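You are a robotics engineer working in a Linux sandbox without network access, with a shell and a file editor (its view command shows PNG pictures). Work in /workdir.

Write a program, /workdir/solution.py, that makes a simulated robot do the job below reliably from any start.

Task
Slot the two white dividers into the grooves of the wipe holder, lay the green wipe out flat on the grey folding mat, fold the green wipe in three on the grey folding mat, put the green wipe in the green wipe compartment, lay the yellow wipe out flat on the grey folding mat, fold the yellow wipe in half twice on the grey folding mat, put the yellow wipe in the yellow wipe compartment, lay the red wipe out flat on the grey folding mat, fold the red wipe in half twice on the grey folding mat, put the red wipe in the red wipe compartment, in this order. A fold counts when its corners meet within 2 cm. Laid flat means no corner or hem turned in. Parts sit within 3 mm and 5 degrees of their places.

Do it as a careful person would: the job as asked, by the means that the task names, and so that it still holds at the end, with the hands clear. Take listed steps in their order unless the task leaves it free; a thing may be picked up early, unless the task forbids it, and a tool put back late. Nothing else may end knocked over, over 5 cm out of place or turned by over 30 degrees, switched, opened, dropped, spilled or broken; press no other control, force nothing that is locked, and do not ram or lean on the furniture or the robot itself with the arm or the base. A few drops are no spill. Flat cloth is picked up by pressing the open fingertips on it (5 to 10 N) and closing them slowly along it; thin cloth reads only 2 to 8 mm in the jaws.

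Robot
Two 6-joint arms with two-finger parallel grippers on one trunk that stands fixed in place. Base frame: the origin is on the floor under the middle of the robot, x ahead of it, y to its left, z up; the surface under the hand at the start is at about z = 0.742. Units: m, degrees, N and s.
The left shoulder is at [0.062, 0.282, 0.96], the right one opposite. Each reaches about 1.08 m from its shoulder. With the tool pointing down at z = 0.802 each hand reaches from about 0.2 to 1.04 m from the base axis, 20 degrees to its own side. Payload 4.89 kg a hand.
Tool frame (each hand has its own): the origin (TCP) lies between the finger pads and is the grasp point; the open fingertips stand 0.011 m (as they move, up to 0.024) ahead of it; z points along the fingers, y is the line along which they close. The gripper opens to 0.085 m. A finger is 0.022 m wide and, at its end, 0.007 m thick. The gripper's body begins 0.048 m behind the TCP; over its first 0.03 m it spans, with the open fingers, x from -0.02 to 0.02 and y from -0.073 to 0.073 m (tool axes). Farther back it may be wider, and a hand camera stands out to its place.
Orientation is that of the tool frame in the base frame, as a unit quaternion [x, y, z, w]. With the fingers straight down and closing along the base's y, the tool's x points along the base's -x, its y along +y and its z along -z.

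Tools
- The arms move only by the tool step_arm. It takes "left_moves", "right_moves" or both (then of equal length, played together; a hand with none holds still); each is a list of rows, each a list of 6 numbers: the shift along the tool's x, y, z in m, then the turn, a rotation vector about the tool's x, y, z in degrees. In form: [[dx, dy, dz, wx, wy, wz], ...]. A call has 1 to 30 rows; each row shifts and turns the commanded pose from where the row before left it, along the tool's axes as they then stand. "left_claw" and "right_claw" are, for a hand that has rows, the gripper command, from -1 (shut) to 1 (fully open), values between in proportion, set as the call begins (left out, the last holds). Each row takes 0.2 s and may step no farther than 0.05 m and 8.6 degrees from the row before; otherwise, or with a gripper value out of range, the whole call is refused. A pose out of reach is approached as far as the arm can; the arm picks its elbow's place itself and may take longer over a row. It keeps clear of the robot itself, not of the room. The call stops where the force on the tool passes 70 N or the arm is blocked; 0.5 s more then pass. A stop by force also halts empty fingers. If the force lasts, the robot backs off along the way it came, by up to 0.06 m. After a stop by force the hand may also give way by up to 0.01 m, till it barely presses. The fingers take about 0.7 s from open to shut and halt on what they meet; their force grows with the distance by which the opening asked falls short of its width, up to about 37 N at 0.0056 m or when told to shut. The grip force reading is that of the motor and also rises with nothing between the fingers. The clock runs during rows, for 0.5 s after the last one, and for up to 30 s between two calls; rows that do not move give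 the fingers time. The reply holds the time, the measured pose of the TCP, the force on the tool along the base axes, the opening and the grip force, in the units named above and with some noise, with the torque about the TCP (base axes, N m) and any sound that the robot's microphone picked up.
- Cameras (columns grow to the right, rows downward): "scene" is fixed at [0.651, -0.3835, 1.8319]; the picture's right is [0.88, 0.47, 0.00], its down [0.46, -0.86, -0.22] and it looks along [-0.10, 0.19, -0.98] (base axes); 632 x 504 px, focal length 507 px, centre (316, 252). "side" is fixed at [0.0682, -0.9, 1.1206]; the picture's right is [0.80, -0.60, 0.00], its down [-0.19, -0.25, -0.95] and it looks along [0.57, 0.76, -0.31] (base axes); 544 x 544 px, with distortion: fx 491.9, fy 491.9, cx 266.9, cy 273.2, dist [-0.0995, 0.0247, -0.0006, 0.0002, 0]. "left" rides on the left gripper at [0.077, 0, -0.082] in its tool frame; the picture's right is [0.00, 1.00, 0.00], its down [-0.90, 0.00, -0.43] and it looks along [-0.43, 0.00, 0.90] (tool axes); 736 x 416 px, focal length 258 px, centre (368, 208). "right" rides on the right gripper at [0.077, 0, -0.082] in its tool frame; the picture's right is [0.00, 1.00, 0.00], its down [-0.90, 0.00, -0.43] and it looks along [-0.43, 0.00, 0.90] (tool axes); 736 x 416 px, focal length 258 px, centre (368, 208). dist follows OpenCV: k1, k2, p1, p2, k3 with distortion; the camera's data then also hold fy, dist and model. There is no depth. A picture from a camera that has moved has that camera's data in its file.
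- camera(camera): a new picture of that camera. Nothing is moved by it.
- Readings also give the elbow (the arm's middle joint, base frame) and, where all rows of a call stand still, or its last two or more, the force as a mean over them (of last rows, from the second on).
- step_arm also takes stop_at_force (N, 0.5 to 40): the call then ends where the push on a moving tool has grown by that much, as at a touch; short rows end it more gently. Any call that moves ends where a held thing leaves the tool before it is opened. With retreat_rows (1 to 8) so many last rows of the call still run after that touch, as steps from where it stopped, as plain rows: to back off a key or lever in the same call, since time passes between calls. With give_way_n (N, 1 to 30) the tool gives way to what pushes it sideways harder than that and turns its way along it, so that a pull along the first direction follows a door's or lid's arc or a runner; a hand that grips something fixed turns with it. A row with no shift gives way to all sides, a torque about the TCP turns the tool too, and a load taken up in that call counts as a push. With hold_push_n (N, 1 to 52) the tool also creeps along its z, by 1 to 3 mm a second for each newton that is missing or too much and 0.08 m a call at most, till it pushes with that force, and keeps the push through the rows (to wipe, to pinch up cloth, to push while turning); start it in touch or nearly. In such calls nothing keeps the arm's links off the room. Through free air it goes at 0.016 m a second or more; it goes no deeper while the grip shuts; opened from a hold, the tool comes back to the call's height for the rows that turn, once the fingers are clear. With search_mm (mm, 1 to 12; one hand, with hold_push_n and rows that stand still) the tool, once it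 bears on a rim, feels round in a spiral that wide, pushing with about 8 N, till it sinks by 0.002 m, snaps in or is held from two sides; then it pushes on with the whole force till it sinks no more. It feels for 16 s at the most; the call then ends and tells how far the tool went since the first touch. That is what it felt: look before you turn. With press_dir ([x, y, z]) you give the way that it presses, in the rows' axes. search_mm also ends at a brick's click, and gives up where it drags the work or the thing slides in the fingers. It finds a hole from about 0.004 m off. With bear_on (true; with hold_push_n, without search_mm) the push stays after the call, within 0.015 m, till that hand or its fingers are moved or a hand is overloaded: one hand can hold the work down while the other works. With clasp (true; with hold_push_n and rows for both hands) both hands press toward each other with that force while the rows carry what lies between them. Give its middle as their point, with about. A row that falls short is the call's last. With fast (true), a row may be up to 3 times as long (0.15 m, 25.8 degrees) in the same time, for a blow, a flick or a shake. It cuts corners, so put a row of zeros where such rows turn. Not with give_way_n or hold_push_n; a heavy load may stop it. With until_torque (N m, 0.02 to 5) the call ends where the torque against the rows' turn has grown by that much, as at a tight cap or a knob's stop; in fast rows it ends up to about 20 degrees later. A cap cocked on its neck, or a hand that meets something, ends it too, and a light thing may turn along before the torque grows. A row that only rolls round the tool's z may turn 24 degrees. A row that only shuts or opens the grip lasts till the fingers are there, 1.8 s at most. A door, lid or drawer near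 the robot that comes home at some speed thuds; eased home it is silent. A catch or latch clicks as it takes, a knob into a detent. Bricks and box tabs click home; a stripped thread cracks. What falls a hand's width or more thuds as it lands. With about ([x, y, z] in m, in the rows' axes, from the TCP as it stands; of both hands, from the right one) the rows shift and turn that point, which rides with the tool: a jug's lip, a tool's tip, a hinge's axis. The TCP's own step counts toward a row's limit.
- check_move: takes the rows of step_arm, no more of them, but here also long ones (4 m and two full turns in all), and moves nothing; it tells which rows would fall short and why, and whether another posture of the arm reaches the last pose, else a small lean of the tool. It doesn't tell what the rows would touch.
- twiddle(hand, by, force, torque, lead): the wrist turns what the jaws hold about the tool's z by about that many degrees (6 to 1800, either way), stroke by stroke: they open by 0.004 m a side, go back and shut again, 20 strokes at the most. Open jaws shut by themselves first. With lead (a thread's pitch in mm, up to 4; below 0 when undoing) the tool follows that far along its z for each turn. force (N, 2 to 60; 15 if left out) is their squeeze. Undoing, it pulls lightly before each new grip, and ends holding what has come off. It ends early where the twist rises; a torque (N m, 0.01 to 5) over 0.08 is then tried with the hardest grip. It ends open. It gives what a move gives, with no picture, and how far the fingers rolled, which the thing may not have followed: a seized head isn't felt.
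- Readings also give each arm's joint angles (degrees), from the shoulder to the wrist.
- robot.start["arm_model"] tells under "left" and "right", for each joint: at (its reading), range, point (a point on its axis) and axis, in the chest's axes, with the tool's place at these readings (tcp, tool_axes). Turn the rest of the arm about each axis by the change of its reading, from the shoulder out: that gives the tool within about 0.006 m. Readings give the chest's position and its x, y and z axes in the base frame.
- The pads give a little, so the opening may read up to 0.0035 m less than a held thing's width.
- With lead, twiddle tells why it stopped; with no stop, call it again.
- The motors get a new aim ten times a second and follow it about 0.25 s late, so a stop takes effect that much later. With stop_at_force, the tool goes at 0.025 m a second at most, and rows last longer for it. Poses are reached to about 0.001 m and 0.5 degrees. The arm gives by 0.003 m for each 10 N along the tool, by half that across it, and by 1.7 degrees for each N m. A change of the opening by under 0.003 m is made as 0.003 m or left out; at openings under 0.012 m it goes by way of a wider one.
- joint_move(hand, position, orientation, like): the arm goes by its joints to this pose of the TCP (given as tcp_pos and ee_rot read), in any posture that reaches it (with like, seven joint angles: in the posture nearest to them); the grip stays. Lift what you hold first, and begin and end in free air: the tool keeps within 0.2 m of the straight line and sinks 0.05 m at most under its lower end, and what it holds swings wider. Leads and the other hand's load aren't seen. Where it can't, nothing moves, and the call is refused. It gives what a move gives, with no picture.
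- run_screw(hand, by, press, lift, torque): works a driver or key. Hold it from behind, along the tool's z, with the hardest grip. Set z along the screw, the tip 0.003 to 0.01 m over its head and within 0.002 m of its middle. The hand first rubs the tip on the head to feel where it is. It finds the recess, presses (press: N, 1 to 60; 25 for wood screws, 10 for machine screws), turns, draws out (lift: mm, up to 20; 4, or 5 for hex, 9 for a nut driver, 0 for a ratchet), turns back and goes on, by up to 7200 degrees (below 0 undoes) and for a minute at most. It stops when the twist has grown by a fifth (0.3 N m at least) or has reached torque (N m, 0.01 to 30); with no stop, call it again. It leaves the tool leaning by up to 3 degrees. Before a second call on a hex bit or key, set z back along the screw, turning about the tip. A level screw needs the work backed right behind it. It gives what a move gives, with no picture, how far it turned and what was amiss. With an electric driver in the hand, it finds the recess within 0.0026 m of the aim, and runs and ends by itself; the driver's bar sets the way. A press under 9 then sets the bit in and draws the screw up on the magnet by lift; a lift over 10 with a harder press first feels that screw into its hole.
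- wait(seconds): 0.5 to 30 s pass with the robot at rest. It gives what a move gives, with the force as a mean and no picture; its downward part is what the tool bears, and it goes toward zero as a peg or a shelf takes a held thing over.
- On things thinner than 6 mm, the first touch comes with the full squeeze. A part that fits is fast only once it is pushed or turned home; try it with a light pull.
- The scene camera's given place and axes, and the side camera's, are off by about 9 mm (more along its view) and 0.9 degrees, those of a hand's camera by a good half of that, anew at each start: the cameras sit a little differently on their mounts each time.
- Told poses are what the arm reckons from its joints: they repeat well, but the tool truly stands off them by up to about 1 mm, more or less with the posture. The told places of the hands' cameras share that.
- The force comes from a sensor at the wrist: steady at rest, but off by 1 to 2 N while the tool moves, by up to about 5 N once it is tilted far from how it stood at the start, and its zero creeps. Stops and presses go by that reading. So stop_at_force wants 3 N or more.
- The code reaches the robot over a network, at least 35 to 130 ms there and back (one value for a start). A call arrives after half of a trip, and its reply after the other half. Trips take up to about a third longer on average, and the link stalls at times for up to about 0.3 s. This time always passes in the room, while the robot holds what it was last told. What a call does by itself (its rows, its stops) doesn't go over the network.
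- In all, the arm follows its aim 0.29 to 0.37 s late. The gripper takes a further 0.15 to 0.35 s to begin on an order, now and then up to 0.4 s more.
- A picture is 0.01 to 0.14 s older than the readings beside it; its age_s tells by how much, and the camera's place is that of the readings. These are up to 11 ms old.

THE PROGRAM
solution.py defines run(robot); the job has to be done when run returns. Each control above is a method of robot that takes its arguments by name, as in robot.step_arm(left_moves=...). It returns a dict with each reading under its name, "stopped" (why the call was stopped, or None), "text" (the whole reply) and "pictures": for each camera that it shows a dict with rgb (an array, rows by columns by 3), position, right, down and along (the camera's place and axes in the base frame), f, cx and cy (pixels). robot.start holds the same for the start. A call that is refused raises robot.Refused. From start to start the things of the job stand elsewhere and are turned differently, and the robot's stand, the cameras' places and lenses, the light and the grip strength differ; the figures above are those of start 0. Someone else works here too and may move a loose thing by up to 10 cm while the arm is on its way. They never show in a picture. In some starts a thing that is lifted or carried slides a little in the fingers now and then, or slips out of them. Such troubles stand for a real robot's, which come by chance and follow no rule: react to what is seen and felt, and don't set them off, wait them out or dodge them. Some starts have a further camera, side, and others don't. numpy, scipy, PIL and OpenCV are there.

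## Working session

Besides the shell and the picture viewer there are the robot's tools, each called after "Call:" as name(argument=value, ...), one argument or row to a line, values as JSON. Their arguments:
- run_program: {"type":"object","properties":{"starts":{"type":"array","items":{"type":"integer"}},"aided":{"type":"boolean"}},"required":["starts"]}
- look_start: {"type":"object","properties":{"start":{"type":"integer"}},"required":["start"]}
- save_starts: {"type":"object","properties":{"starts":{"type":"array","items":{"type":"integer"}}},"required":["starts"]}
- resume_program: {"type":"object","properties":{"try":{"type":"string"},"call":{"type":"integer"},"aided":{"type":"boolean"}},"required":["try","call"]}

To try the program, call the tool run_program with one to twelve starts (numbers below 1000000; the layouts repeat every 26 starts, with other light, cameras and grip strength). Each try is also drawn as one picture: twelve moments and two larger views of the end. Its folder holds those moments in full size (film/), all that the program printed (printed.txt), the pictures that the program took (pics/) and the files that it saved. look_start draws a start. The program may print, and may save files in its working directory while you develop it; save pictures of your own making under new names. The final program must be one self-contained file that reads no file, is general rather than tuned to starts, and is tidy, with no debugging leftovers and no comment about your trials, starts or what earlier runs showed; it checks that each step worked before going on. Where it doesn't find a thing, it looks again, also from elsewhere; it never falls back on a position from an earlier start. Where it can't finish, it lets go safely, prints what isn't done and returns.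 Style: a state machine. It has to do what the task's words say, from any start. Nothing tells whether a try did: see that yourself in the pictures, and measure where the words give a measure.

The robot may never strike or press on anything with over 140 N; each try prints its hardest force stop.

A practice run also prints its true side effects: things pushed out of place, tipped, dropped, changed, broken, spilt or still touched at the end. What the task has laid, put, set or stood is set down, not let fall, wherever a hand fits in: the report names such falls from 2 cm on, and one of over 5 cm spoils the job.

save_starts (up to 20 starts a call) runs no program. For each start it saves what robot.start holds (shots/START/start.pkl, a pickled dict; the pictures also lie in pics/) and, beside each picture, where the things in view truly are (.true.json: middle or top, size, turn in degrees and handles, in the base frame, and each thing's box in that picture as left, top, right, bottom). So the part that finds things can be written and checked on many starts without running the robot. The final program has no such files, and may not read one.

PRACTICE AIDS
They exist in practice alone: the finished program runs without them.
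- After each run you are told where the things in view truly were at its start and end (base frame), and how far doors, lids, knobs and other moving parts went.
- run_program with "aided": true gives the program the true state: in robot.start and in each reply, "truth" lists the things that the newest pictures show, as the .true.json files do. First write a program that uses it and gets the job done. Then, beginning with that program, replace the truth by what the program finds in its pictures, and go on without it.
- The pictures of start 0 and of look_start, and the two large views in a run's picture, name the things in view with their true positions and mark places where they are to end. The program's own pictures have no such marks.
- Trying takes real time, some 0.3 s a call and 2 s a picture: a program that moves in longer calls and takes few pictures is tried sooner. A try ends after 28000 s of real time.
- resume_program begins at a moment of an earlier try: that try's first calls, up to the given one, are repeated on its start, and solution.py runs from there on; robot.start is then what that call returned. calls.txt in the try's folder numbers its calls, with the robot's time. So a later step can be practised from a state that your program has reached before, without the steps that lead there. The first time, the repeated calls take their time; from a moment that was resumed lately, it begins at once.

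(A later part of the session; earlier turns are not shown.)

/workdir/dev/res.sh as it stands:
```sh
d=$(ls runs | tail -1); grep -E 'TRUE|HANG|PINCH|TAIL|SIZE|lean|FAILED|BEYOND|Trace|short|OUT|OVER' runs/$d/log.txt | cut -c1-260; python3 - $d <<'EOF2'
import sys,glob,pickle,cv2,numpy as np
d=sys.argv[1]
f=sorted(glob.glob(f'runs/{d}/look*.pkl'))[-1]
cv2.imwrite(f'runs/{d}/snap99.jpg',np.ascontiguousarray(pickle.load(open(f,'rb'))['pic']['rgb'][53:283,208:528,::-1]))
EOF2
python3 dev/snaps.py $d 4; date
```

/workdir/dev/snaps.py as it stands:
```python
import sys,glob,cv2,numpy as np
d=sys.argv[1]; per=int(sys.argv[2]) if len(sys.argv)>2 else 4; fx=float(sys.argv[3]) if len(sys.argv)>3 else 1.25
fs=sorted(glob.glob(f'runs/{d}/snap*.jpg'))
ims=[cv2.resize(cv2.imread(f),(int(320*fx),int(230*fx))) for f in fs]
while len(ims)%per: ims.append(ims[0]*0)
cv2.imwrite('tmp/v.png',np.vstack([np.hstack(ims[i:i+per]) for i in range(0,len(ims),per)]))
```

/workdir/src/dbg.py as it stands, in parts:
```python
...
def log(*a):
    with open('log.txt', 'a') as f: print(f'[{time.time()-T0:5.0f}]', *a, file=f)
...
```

Call:
resume_program(
  try="099_start22",
  call=81,
  aided=true,
)

```text
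start 22: the program ran to its end; ended at 194 s after 38 calls; force stops 0; side effects: none; picture: runs/109_start22/film.png
truly, at the start (base frame, m): white divider middle [0.701, -0.365, 0.78], turned -90.0 degrees; white divider middle [0.745, -0.365, 0.78], turned -90.0 degrees; green wipe middle [0.773, 0.044, 0.754], its own corners [[0.785, 0.085, 0.741], [0.719, 0.136, 0.751], [0.746, -0.054, 0.741], [0.843, -0.058, 0.743]], 34% lying open; grey folding mat top [0.488, -0.005, 0.741], turned -90.0 degrees; green wipe compartment top [0.594, -0.373, 0.744], turned -90.0 degrees; yellow wipe middle [0.43, 0.308, 0.756], its own corners [[0.41, 0.272, 0.741], [0.478, 0.209, 0.756], [0.455, 0.411, 0.741], [0.35, 0.363, 0.742]], 28% lying open; yellow wipe compartment top [0.432, -0.287, 0.744], turned -90.0 degrees; red wipe middle [0.723, 0.383, 0.755], its own corners [[0.694, 0.367, 0.741], [0.645, 0.306, 0.748], [0.828, 0.4, 0.741], [0.799, 0.49, 0.742]], 35% lying open; red wipe compartment top [0.432, -0.459, 0.744], turned -90.0 degrees
truly, at the end (base frame, m): white divider middle [0.701, -0.365, 0.78], turned -90.0 degrees; white divider middle [0.745, -0.365, 0.78], turned -90.0 degrees; green wipe middle [0.773, 0.044, 0.754], its own corners [[0.785, 0.085, 0.741], [0.719, 0.136, 0.751], [0.746, -0.054, 0.741], [0.843, -0.058, 0.743]], 34% lying open; grey folding mat top [0.488, -0.005, 0.741], turned -90.0 degrees; green wipe compartment top [0.594, -0.373, 0.744], turned -90.0 degrees; yellow wipe middle [0.43, 0.308, 0.756], its own corners [[0.41, 0.272, 0.741], [0.478, 0.209, 0.755], [0.455, 0.411, 0.741], [0.35, 0.363, 0.742]], 28% lying open; yellow wipe compartment top [0.432, -0.287, 0.744], turned -90.0 degrees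; red wipe middle [0.433, -0.455, 0.749], its own corners [[0.36, -0.395, 0.75], [0.366, -0.389, 0.747], [0.367, -0.385, 0.745], [0.385, -0.392, 0.758]], 26% lying open; red wipe compartment top [0.432, -0.459, 0.744], turned -90.0 degrees
Done.
```

```bash
cd /workdir; bash dev/res.sh | head -40
```

```text
[    2] TRUE look1 r 0.52 -215,-51,3 62,-53,7 63,-56,2 -213,-50,-9 max2d 3 3d 12
[    2] OUT [[-208, -56], [62, -59], [61, 81], [-214, 84]]
[    2] SIZE 1 [[-4.0, -1.0], [2.0, 2.0]] miss [2. 4. 3. 9.] dent [1. 1. 1. 3.]
[    2] OVER 23
[   22] PINCH 2 0.0023
[   22] TRUE pinched r 0.51 -212,-50,18 61,-54,7 63,-56,2 -206,-38,0 max2d 13 3d 22
[   22] lean 45
[   40] TRUE placed r 0.26 70,-54,13 63,-54,6 63,-56,2 34,-37,35 max2d 40 3d 48
[   51] TRUE look2 r 0.27 71,-57,5 62,-55,3 63,-56,1 54,-54,11 max2d 17 3d 18
[   51] OUT [[-75, -60], [72, -58], [73, 83], [-69, 81]]
[   51] SIZE 2 [[10.0, 4.0], [4.0, 3.0]] miss [ 1.  1.  3. 14.] dent [0. 1. 1. 1.]
[   80] PINCH nose 0.0032
[   80] TRUE pinched r 0.27 71,-57,5 62,-55,3 63,-56,1 53,-55,12 max2d 18 3d 19
[  119] HANG high 0.0032 -11,64,-132 3,65,-131 12,64,-133 -22,63,-106
[  150] TRUE STOWED r 0.26 -128,-391,9 -122,-385,6 -121,-381,4 -103,-388,17 max2d 25 3d 26
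[  150] BEYOND -10 [1. 3.]
[  150] SIZE -1 [[-2.0, 11.0], [0.0, -1.0]] miss [1. 4. 2. 9.] dent [1. 1. 0. 0.]
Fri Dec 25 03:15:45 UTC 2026
```

View /workdir/tmp/v.png

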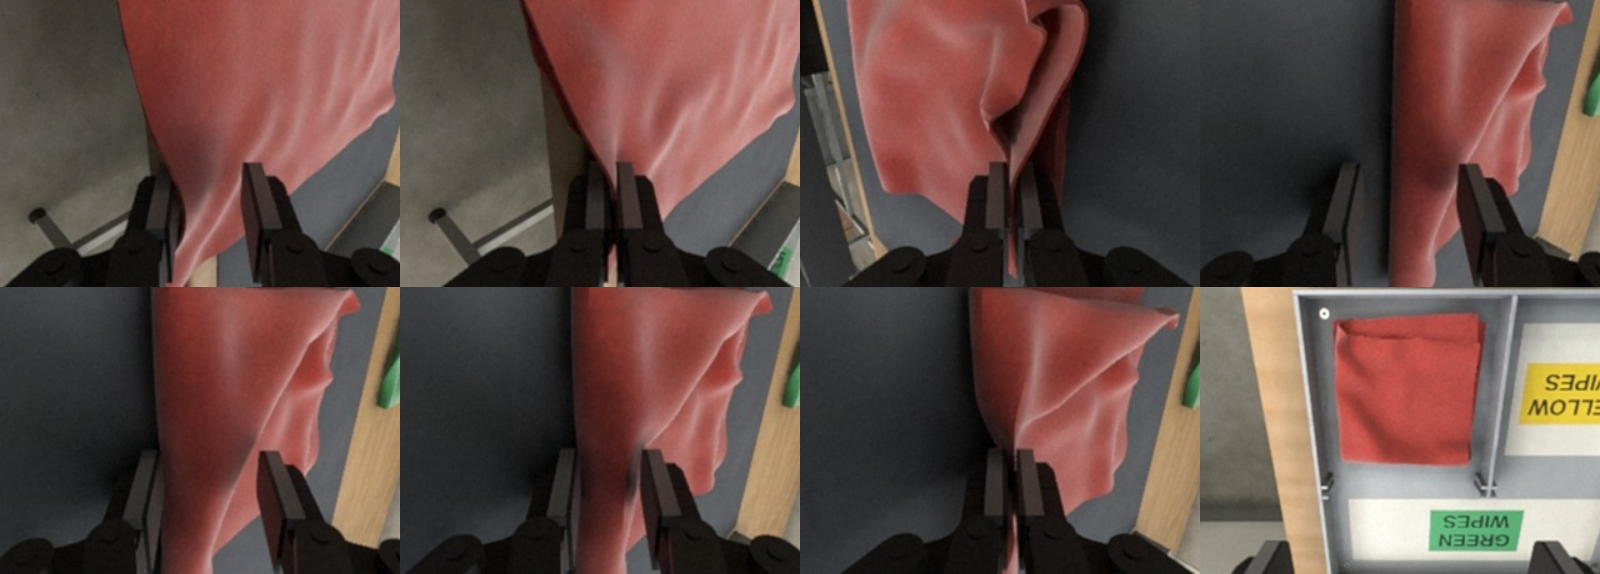

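```bash
cd /workdir; sed -n '/def fold_in_half(/,/def pat_down/p' old/src_v9/j_fold.py; cat old/src_v9/dbg.py | grep '^P = '
```

```text
    def fold_in_half(self, sheet):
        """The fold comes to lie at the far side and the two hems at the near side."""
        near_right, far_right, far_left, near_left = sheet.in_frame(self.cell.mat)
        right, left = place_between(near_right, far_right, 0.5), place_between(near_left, far_left, 0.5)
        leftward = unit(left - right)
        grips = {"left": Ridge(left - 0.015 * leftward, heading(-leftward)), "right": Ridge(right + 0.015 * leftward, heading(leftward))}
        self.cloth.pinch(grips, self.colour, sheet.shape)
        self.drape(self.landings[0], P['lean1'], 0.008)
        self.slip_off(toward(self.cell.mat.turn))

    def fold_in_half_again(self, sheet):
        """The hands turn the wipe by a quarter, and leave the new fold standing, so that a hand can get around it."""
        near_right, far_right, far_left, near_left = sheet.in_frame(self.cell.mat)
        near, far = (near_right + near_left) / 2, (far_right + far_left) / 2
        ahead = perp(unit(near_right + far_right - near_left - far_left))
        grips = {"right": self.bear_on_both_hems(near, ahead, sheet.shape), "left": Ridge(far - P['in_left'] * ahead, heading(ahead), -25.0)}
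        above = grips["left"].pose(Ridge.opening).raised(Ridge.hover)
        self.cell.travel({"left": above.raised(0.042)}, opening=Ridge.opening)
        self.arms.move({"left": above}, step=0.022)
        self.cloth.gather(grips)
        dbg_now(self.cell, self.colour, 'pinched')  #DBG
        self.drape(self.landings[1], 0.0, 0.010)
        self.arms.grip(HANDS, 0.018, rest=1)
        self.arms.move({h: self.arms.aim[h].shifted(-0.06 * self.arms.aim[h].axes[:, 2]) for h in HANDS}, step=0.015)

    def bear_on_both_hems(self, edge, ahead, shape):
        """The right fingertips push the upper hem back with their far edges, and roll onto the lower hem that this lays bare."""
        arms = self.arms

        def ridge(inside, lean):
            return Ridge(edge + inside * ahead, heading(ahead), lean)

        first = ridge(P['first'], -8.0).pose(Ridge.opening)

        def rub(*places):
            sunk = arms.aim["right"].pos[2] - first.pos[2]
            arms.move({"right": [ridge(inside, lean).pose(Ridge.opening).raised(sunk - np.interp(lean, (8.0, 20.0), (0.0, 0.001)))
                                 for inside, lean in places]}, step=0.005, hold_push_n=P['rub'])

        self.cloth.approach({"right": first.raised(0.006)}, Ridge.opening, self.colour, shape)
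        arms.grip(["right"], None, rest=3, hold_push_n=5)
        rub((P['inside'], -8.0))
        found = hem_between_fingers(self.cell.look("right"), self.colour, edge, ahead)
        log('HEM', NLOOK[0], round(1000 * found, 1), arms.force('right'))  #DBG
        inside = P['inside'] + np.clip(found, -0.002, 0.008)
        rub(*[(inside, lean) for lean in np.linspace(-8.0, P['roll'], 7)])
        return ridge(inside, P['roll'])

    def swing(self, way, *places):
        """Paths for both hands; a place is a distance along `way`, a height and a lean backward."""
        return {h: [Pose.with_tip(at(here.tip[:2] + along * way, MAT_Z + z), here.yaw, np.asarray(here.lean) - lean * way)
                    for along, z, lean in places] for h, here in self.arms.aim.items()}

    def drape(self, landing, lean, low):
        """Hangs both halves from the pinched line beyond the table's edge, and draws them over it onto the mat."""
        arms, mat = self.arms, self.cell.mat
        tips = {h: arms.aim[h].tip[:2] for h in HANDS}
        held = Frame(sum(tips.values()) / 2, heading(tips["left"] - tips["right"]) - 90)
        start, end = held.origin, mat.place((BEYOND_EDGE, landing[1]))
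        turn, paths = wrap(mat.turn - held.turn), {}
        for h, here in arms.aim.items():
            def pose(middle, share, z):
                frame = Frame(middle, held.turn + share * turn)
                return Pose.with_tip(at(frame.place(held.local(tips[h])), MAT_Z + z), here.yaw + share * turn,
                                     Frame(middle, share * turn).direction(here.lean))
            paths[h] = [pose(start + t * (end - start), t, 0.155) for t in np.linspace(0.0, 1.0, 7)] + [pose(end, 1.0, 0.155)]
        self.cloth.carry(paths, step=0.035, ease=3)
        dbg_hang(self.cloth, 'right', 'high')  #DBG
        if P['snaps']: snap(self.cell.robot, 'right', (slice(100, 416), slice(168, 568)))  #DBG
        way, length = toward(mat.turn), landing[0] - BEYOND_EDGE
        while lean and min(arms.spare_reach(h, p[0]) for h, p in self.swing(way, (length, low, lean)).items()) < 0.04:
            lean -= 5
        self.cloth.carry(self.swing(way, (0.0, 0.085, 0.0), (0.08, 0.065, 0.0), (length - 0.045, 0.035, 0.6 * lean), (length, low, lean)),
                         step=0.022, ease=2)

    def slip_off(self, way):
        """Opens the leaning jaws and draws them off over the fold."""
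        arms = self.arms
        arms.move({h: arms.aim[h].raised(0.005) for h in HANDS}, opening=0.016, rest=1)
        arms.move({h: [arms.within_reach(h, arms.aim[h].shifted(at(ahead * way, up))) for ahead, up in ((0.025, 0.012), (0.035, 0.06))]
                   for h in HANDS}, step=0.015)

    def pat_down(self, ends, way):
P = dict(hold=0.018, looks=60, redo=True, push3=15.0, gfar=0.005, glean=45, iron_below=35, first=0.004, inside=0.016, roll=24.0, rub=5.0, in_left=0.016, least=0.0034, drag=0.011, scoop=0.010, least4=0.002, lean1=45, snaps=False, ropen=0.045, rpush=7.0, rlast=0.013, rstages=3, film='', gbite=0.037, tents=True)
```

```bash
cd /workdir; cat > tmp/dec.py <<'EOF'
import glob,re,sys,numpy as np
def parse(l):
    return np.array([[float(v) for v in p.split(',')] for p in re.findall(r'-?\d+,-?\d+,-?\d+',l)])
def spread(c,k): d=c[:,None,:k]-c[None,:,:k]; return np.linalg.norm(d,axis=-1).max()
for f in sorted(glob.glob('runs/09[0-4]_start*/log.txt')):
    c1=None
    for l in open(f):
        if 'TRUE look1' in l and ' g ' not in l: c1=parse(l)
        if 'TRUE look2' in l and c1 is not None:
            c=parse(l)
            pairs=[(0,1),(2,3)] if np.linalg.norm(c1[0]-c1[1])<100 else [(0,3),(1,2)]
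            pairs.sort(key=lambda p:c1[p[0],1])
            s=''
            for p in pairs:
                a,b=sorted(p,key=lambda i:c1[i,2])   # lower, upper after fold 1
                s+=' | f1 up-low %3d %3d -> len %3d lat %3d'%(*(c1[b]-c1[a])[:2],*(-(c[b]-c[a])[:2]))
            m=[c[list(p)].mean(0) for p in pairs]
            print(f[5:16].ljust(12),'%3d'%spread(c,2),s,'| halves len %3d lat %3d'%tuple((m[0]-m[1])[:2]*np.sign(m[0][2]-m[1][2])*[-1,1])); c1=None
EOF
python3 tmp/dec.py
```

```text
090_start22   82  | f1 up-low   1  -1 -> len -40 lat  72 | f1 up-low   0  -1 -> len -41 lat  67 | halves len   0 lat   0
091_start22    9  | f1 up-low   1  -1 -> len  -6 lat   0 | f1 up-low   0  -1 -> len  -5 lat  -1 | halves len   3 lat   1
092_start15   41  | f1 up-low   1   2 -> len  31 lat -27 | f1 up-low   3  -4 -> len -11 lat  -8 | halves len  -2 lat   3
092_start22   22  | f1 up-low   1  -4 -> len  -7 lat  -2 | f1 up-low -14  -1 -> len  -7 lat   5 | halves len  10 lat  13
092_start23   28  | f1 up-low   0   0 -> len  -9 lat   2 | f1 up-low   2  -8 -> len -17 lat  -6 | halves len  12 lat -12
092_start24   16  | f1 up-low   0   5 -> len -12 lat -12 | f1 up-low   2   4 -> len   0 lat -10 | halves len   5 lat   1
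092_start27   17  | f1 up-low   0  -2 -> len -14 lat   1 | f1 up-low   5  -5 -> len -12 lat  -7 | halves len   2 lat  -5
092_start35    8  | f1 up-low  -1   1 -> len  -5 lat  -1 | f1 up-low   1   0 -> len  -5 lat  -2 | halves len   3 lat   1
092_start41   16  | f1 up-low   1   3 -> len -11 lat   5 | f1 up-low   3  -4 -> len  -9 lat  -8 | halves len   4 lat  -7
092_start48   10  | f1 up-low   1   4 -> len  -8 lat  -6 | f1 up-low   0   3 -> len   2 lat  -8 | halves len   3 lat  -1
092_start5/   10  | f1 up-low   5  -2 -> len  -8 lat   1 | f1 up-low   7  -5 -> len  -8 lat  -6 | halves len   1 lat   0
092_start9/   23  | f1 up-low   1   0 -> len  -2 lat -14 | f1 up-low   2   0 -> len   0 lat -14 | halves len   0 lat   9
093_start1/   14  | f1 up-low   3   0 -> len -11 lat   0 | f1 up-low   4  -4 -> len  -7 lat  -3 | halves len   1 lat  10
093_start15   26  | f1 up-low   1   8 -> len -19 lat   5 | f1 up-low   1   6 -> len   3 lat -11 | halves len -13 lat  -3
093_start22   25  | f1 up-low   4   7 -> len -23 lat   0 | f1 up-low   4   3 -> len   4 lat -15 | halves len -11 lat   1
093_start23   35  | f1 up-low   0  -1 -> len  -8 lat   1 | f1 up-low   6  -9 -> len -34 lat  10 | halves len  14 lat  -2
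093_start24   23  | f1 up-low  -1   4 -> len  -3 lat  -5 | f1 up-low   1   4 -> len  -6 lat   2 | halves len -14 lat -13
093_start27   25  | f1 up-low   2   0 -> len  -9 lat -19 | f1 up-low   1   0 -> len  -2 lat  -6 | halves len   3 lat -11
093_start35   22  | f1 up-low   1   5 -> len -20 lat   6 | f1 up-low   1   4 -> len  -6 lat   7 | halves len   6 lat   5
093_start5/   16  | f1 up-low   3   0 -> len  -8 lat  -2 | f1 up-low  -1  -8 -> len -16 lat  -1 | halves len   0 lat  -3
093_start9/   26  | f1 up-low  -1  -2 -> len   8 lat  -3 | f1 up-low   7  -9 -> len -24 lat -12 | halves len -10 lat -10
094_start1/   15  | f1 up-low   1   0 -> len  -9 lat   1 | f1 up-low   4  -2 -> len  -4 lat -15 | halves len   3 lat  -4
094_start15   31  | f1 up-low   1   8 -> len -31 lat   7 | f1 up-low   1   2 -> len   1 lat  -3 | halves len -11 lat   3
094_start22   20  | f1 up-low   8   5 -> len  -3 lat  -7 | f1 up-low   4   5 -> len   1 lat -10 | halves len  11 lat   9
094_start23   16  | f1 up-low  -1  -1 -> len  -4 lat   2 | f1 up-low   0  -9 -> len -13 lat  -6 | halves len   0 lat -12
094_start24   13  | f1 up-low   2   0 -> len -12 lat  -3 | f1 up-low  -1   1 -> len  -4 lat   3 | halves len   4 lat   6
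094_start27   10  | f1 up-low   1   2 -> len  -7 lat   0 | f1 up-low  -1   0 -> len  -3 lat  -1 | halves len   5 lat  -1
094_start35   19  | f1 up-low   0   0 -> len -14 lat  -1 | f1 up-low   8  -6 -> len -10 lat  -9 | halves len   4 lat  -6
094_start49  182  | f1 up-low  -4   0 -> len -39 lat 173 | f1 up-low   1   0 -> len -65 lat 140 | halves len  11 lat -21
094_start9/   34  | f1 up-low   1  10 -> len -10 lat   1 | f1 up-low   0   2 -> len   0 lat  -2 | halves len -15 lat -26
```

```bash
cd /workdir; cat src/e_cell.py; sed -n '1,75p' src/i_flat.py; grep -n 'def wipe_shape' -A28 src/g_shape.py; grep -n 'def has_moved' -A16 src/g_shape.py; python3 -c "
import pickle; print(pickle.load(open('shots/22/start.pkl','rb'))['arm_model']['left']['range'])"
```

```text
# ---------------------------------------------------------------- the work cell

TRAVEL_Z = 0.90             # a TCP at this height clears everything on the table


class Cell:
    """The arms and the cameras, with what is known of the holder and the mat."""

    def __init__(self, robot):
        self.robot = robot
        self.arms = Arms(robot)
        self.errors = {name: np.zeros(7) for name in ("scene", *HANDS)}
        self.gains = {name: np.ones(3) for name in self.errors}
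        self.holder = self.mat = None

    def look(self, camera):
        reply = self.robot.camera(camera=camera)
        picture = dict(reply["pictures"][camera])
        picture["rgb"] = np.asarray(picture["rgb"], np.float32) * self.gains[camera].astype(np.float32)
        if camera in HANDS:
            picture["opening"] = self.arms.opening(camera)
        view = View(camera, picture, self.errors[camera])
        dbg_look(self, view, reply)  #DBG
        return view

    def travel(self, goals, opening=FULL_OPENING):
        """Takes empty hands to their goals, by way of a height that is clear."""
        arms = self.arms
        low = {h: arms.aim[h].raised(max(0.0, TRAVEL_Z - 0.04 - arms.aim[h].pos[2])) for h in goals}
        if any(dist(low[h].pos, arms.aim[h].pos) > 0.02 for h in goals):
            arms.move({h: arms.within_reach(h, low[h]) for h in goals}, step=0.1, fast=True)
        paths = {}
        for h, goal in goals.items():
            over = [p.at_height(max(p.pos[2], TRAVEL_Z)) for p in (arms.aim[h], goal)]
            paths[h] = [arms.within_reach(h, p) for p in over] + [goal]
        for _ in range(2):
            arms.move(paths, step=0.13, opening=opening, fast=True)
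            if all(dist(arms.measured(h).pos, goals[h].pos) < 0.008 for h in goals):
                return
            paths = goals
        raise StepFailed("a hand did not get to its place")

    def parked(self, hand):
        """A pose beside the mat, out of the other hand's way."""
        middle = self.mat.origin if self.mat else (0.55, 0.0)
        return Pose(np.array([0.48, middle[1] + SIDE[hand] * 0.42, 1.05]))

    def viewpoint(self, hand, target, height, yaw=0.0, z=MAT_Z):
        """The pose whose camera, `height` above the target, has it in the middle of its clear field."""
        shift = 0.077 - 0.19 * height
        pose = Pose(at(np.asarray(target)[:2] + shift * toward(yaw), z + height - 0.082), yaw)
        return self.arms.within_reach(hand, pose)

    def look_at(self, hand, target, height, yaw=0.0):
        """A picture from above the target, with the other hand out of the way."""
        self.travel({hand: self.viewpoint(hand, target, height, yaw), OTHER[hand]: self.parked(OTHER[hand])})
        return self.look(hand)

    def survey(self):
        """Finds the holder and the mat, and calibrates the cameras on their edges."""
        self.travel({h: self.parked(h) for h in HANDS})
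        views = self._first_sight()
        holder, mat = self.holder, self.mat
        rounds = [(mat.origin, 0.45, 0.0, holder.place((-0.03, 0.0)), 0.36, 0.0),
                  (mat.place((0.0, -0.08)), 0.30, -80.0, holder.place((-0.01, -0.08)), 0.24, -90.0),
                  (mat.place((-0.04, 0.06)), 0.26, 60.0, holder.place((-0.01, -0.02)), 0.22, 90.0)]
        for left_target, left_height, left_yaw, right_target, right_height, right_yaw in rounds:
            self.travel({"left": self.viewpoint("left", left_target, left_height, left_yaw),
                         "right": self.viewpoint("right", right_target, right_height, right_yaw)})
            views += [self.look(h) for h in HANDS]
        holder = find_holder(views[-5]) or holder
        mat = find_mat(views[-6]) or mat
        sightings = []
        for view in views:
            guesses = (self.holder, self.mat) if view.name == "scene" else (holder, mat)
            for marks, guess in zip((HOLDER_MARKS, MAT_MARKS), guesses):
                _, pixels, found = marks.trace(view, guess)
                if found.sum() >= 12:
                    sightings.append((view, marks, pixels, found))
        holder, mat, errors, misfit = adjust(sightings, holder, mat)
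        log('survey', holder, mat, {k: (v * 1000).round(1).tolist() for k, v in errors.items()}, misfit, [(v.name[0], int(f.sum())) for v, _, _, f in sightings])  #DBG
        if misfit > 0.001 or not set(HANDS) <= set(errors):
            raise StepFailed("the pictures of the holder and the mat do not agree")
        self.holder, self.mat = holder, mat
        self.errors.update(errors)
        for name in self.gains:
            self._balance([v.with_error(self.errors[name]) for v in views if v.name == name])

    def _first_sight(self):
        """A rough idea of the holder and the mat: from the scene camera, else from the hands'."""
        views = [self.look("scene")]
        self.holder, self.mat = find_holder(views[0]), find_mat(views[0])
        if self.holder and self.mat:
            return views
        for hand, y in (("right", -0.35), ("right", -0.1), ("left", 0.1), ("left", 0.35)):
            view = self.look_at(hand, (0.6, y), 0.5)
            self.holder, self.mat = self.holder or find_holder(view), self.mat or find_mat(view)
            if self.holder and self.mat:
                return []
        raise StepFailed("the holder or the mat was not found")

    def _balance(self, views):
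        """Takes out a camera's colour cast, with the grey mat as the reference."""
        tops = [TopView(view, self.mat.origin, 0.15, cell=0.005) for view in views]
        grey = np.concatenate([top.rgb[top.seen] for top in tops] or [np.zeros((0, 3))])
        if len(grey) > 200:
            grey = np.median(grey, axis=0)
            self.gains[views[0].name] *= grey.mean() / grey * MAT_TINT


# ---------------------------------------------------------------- laying a wipe out flat

KEEP_OUT_MIDDLE, KEEP_OUT_HALF = (0.035, 0.0), (0.215, 0.176)       # the holder with the dividers' rack


class Sheet:
    """A wipe's outline, compared with the quadrilateral that its sides make."""

    def __init__(self, shape):
        self.shape, self.corners = shape, shape.frame_corners()
        following = np.roll(self.corners, -1, axis=0)
        self.sides = np.linalg.norm(following - self.corners, axis=1)
        self.middle = self.corners.mean(axis=0)
        self.missing = np.array([-shape.depth(c) for c in self.corners])
        self.dents = np.array([max(-shape.depth(a + t * (b - a)) for t in np.linspace(0.15, 0.85, 15))
                               for a, b in zip(self.corners, following)])
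        diagonals = np.linalg.norm(self.corners[:2] - self.corners[2:], axis=1)
        self.skew = abs(diagonals[0] - diagonals[1])

    def is_open(self):
        return self.sides.min() > 0.85 * WIPE_SIDE and np.ptp(self.sides) < 0.025 and self.dents.max() < 0.015

    def is_flat(self):
        return (self.is_open() and np.ptp(self.sides) < 0.014 and self.skew < 0.02
                and self.dents.max() < 0.007 and self.missing.max() < 0.010)

    def is_square_to(self, frame):
        return abs(wrap(heading(self.corners[1] - self.corners[0]) - frame.turn, 90)) < 12

    def size_in(self, frame):
        """The lengths of the right and the left side, and those of the near and the far side."""
        near_right, far_right, far_left, near_left = self.in_frame(frame)
        return np.array([(dist(near_right, far_right), dist(near_left, far_left)),
                         (dist(near_right, near_left), dist(far_right, far_left))])

    def in_frame(self, frame):
        """The corners in the order near right, far right, far left, near left."""
        first = np.argmin(frame.local(self.corners).sum(axis=1))
        return np.roll(self.corners, -first, axis=0)


def squareness(corner):
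    """From 0 to 1: how much a corner of the outline looks like one of the wipe's own."""
    angle = np.exp(-0.5 * ((corner.angle - 90) / 9) ** 2)
    sharp = np.exp(-0.5 * (max(0.0, corner.blunt - 0.004) / 0.005) ** 2)
    return float(angle * sharp * np.interp(min(corner.lengths), (0.0, 0.05), (0.3, 1.0)))


@dataclass(frozen=True)
class Hold:
    """A place on the outline where a hand may pinch; `along` is the way of the edge there."""
    point: np.ndarray
    inward: np.ndarray
    along: np.ndarray


def edge_hold(shape, index):
    return Hold(shape.points[index], shape.inward(index), perp(shape.inward(index)))


def corner_hold(corner, side, distance=None):
    along = corner.edges[side]
    return Hold(corner.point + (P['hold'] if distance is None else distance) * along, perp(along) * (1, -1)[side], along)


def pair_grips(left, right, mat):
    """Grips for the two hands, and their worth: best abreast, and so that spreading turns the wipe over."""
    across = left.point - right.point
    line, lean = wrap(heading(across) - mat.turn - 90), spreading_lean(np.linalg.norm(across))
    turned_over = sum(np.sign(cross(hold.inward, across)) for hold in (left, right))
    grips = {}
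    for h, hold in (("left", left), ("right", right)):
        facing = mat.turn + line - 90 * SIDE[h]
        grips[h] = Grip(hold.point, hold.inward, facing + wrap(heading(hold.along) - facing, 180), lean=lean)
104:def wipe_shape(view, colour, holder, near, half=0.36, z=MAT_Z):
105-    """The outline of a wipe, and whether all of it is in view; or (None, False)."""
106-    top = TopView(view, near, half, z, cell=CELL if half < 0.4 else 2 * CELL)
107-    speck = 0.0021 / top.cell
108-    mask = opened(closed(opened(wipe_mask(top, colour), speck), 2 * speck), speck)
109-    label = top.covered_by(Frame(holder.place(LABELS[colour]), holder.turn), np.add(LABEL_HALF, 0.012))
110-    for outline in outlines(mask)[:3]:
111-        if (filled(outline, mask.shape) & ~label).sum() * top.cell ** 2 > 0.003:
112-            border = grown(~np.pad(top.seen, 1), 3)[1:-1, 1:-1]
113-            cut = border[outline[:, 1].astype(int), outline[:, 0].astype(int)].mean()
114-            return Shape(top.to_table(outline)), cut < 0.01
115-    return None, False
116-
117-
118-def has_moved(view, colour, shape):
119-    """Whether a close picture shows bare ground where the wipe was."""
120-    top = TopView(view, shape.middle, 0.25, cell=0.003)
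121-    inside = ~grown(~filled(top.to_pixels(shape.points), top.seen.shape), 5) & ~grown(~top.seen, 6)
122-    inside &= np.linalg.norm(top.grid[..., :2] - view.position[:2], axis=-1) < 0.16
123-    bare = inside & ~wipe_mask(top, colour)
124-    log('moved?', int(inside.sum()), int(bare.sum()))  #DBG
125-    return bare.sum() > max(60, 0.15 * inside.sum())
126-
127-
128-def hem_between_fingers(view, colour, point, ahead):
129-    """How far ahead of the point the cloth begins, in a picture from a hand that stands on it."""
130-    steps = np.arange(-0.006, 0.012, 0.0005)
131-    grid = point + steps[:, None, None] * ahead + np.linspace(-0.010, 0.010, 11)[:, None] * perp(ahead)
132-    cloth = colour_mask(view.sample(view.rgb, lifted(grid, MAT_Z + 0.001)), colour, SATURATION[colour]).mean(axis=1) > 0.5
118:def has_moved(view, colour, shape):
119-    """Whether a close picture shows bare ground where the wipe was."""
120-    top = TopView(view, shape.middle, 0.25, cell=0.003)
121-    inside = ~grown(~filled(top.to_pixels(shape.points), top.seen.shape), 5) & ~grown(~top.seen, 6)
122-    inside &= np.linalg.norm(top.grid[..., :2] - view.position[:2], axis=-1) < 0.16
123-    bare = inside & ~wipe_mask(top, colour)
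124-    log('moved?', int(inside.sum()), int(bare.sum()))  #DBG
125-    return bare.sum() > max(60, 0.15 * inside.sum())
126-
127-
128-def hem_between_fingers(view, colour, point, ahead):
129-    """How far ahead of the point the cloth begins, in a picture from a hand that stands on it."""
130-    steps = np.arange(-0.006, 0.012, 0.0005)
131-    grid = point + steps[:, None, None] * ahead + np.linspace(-0.010, 0.010, 11)[:, None] * perp(ahead)
132-    cloth = colour_mask(view.sample(view.rgb, lifted(grid, MAT_Z + 0.001)), colour, SATURATION[colour]).mean(axis=1) > 0.5
133-    return float(steps[np.argmax(cloth)]) if cloth.any() else 0.0
[[-170.0, 170.0], [-95.0, 112.0], [0.0, 0.0], [2.0, 164.0], [-66.0, 273.0], [-170.0, 170.0], [-175.0, 175.0]]
```

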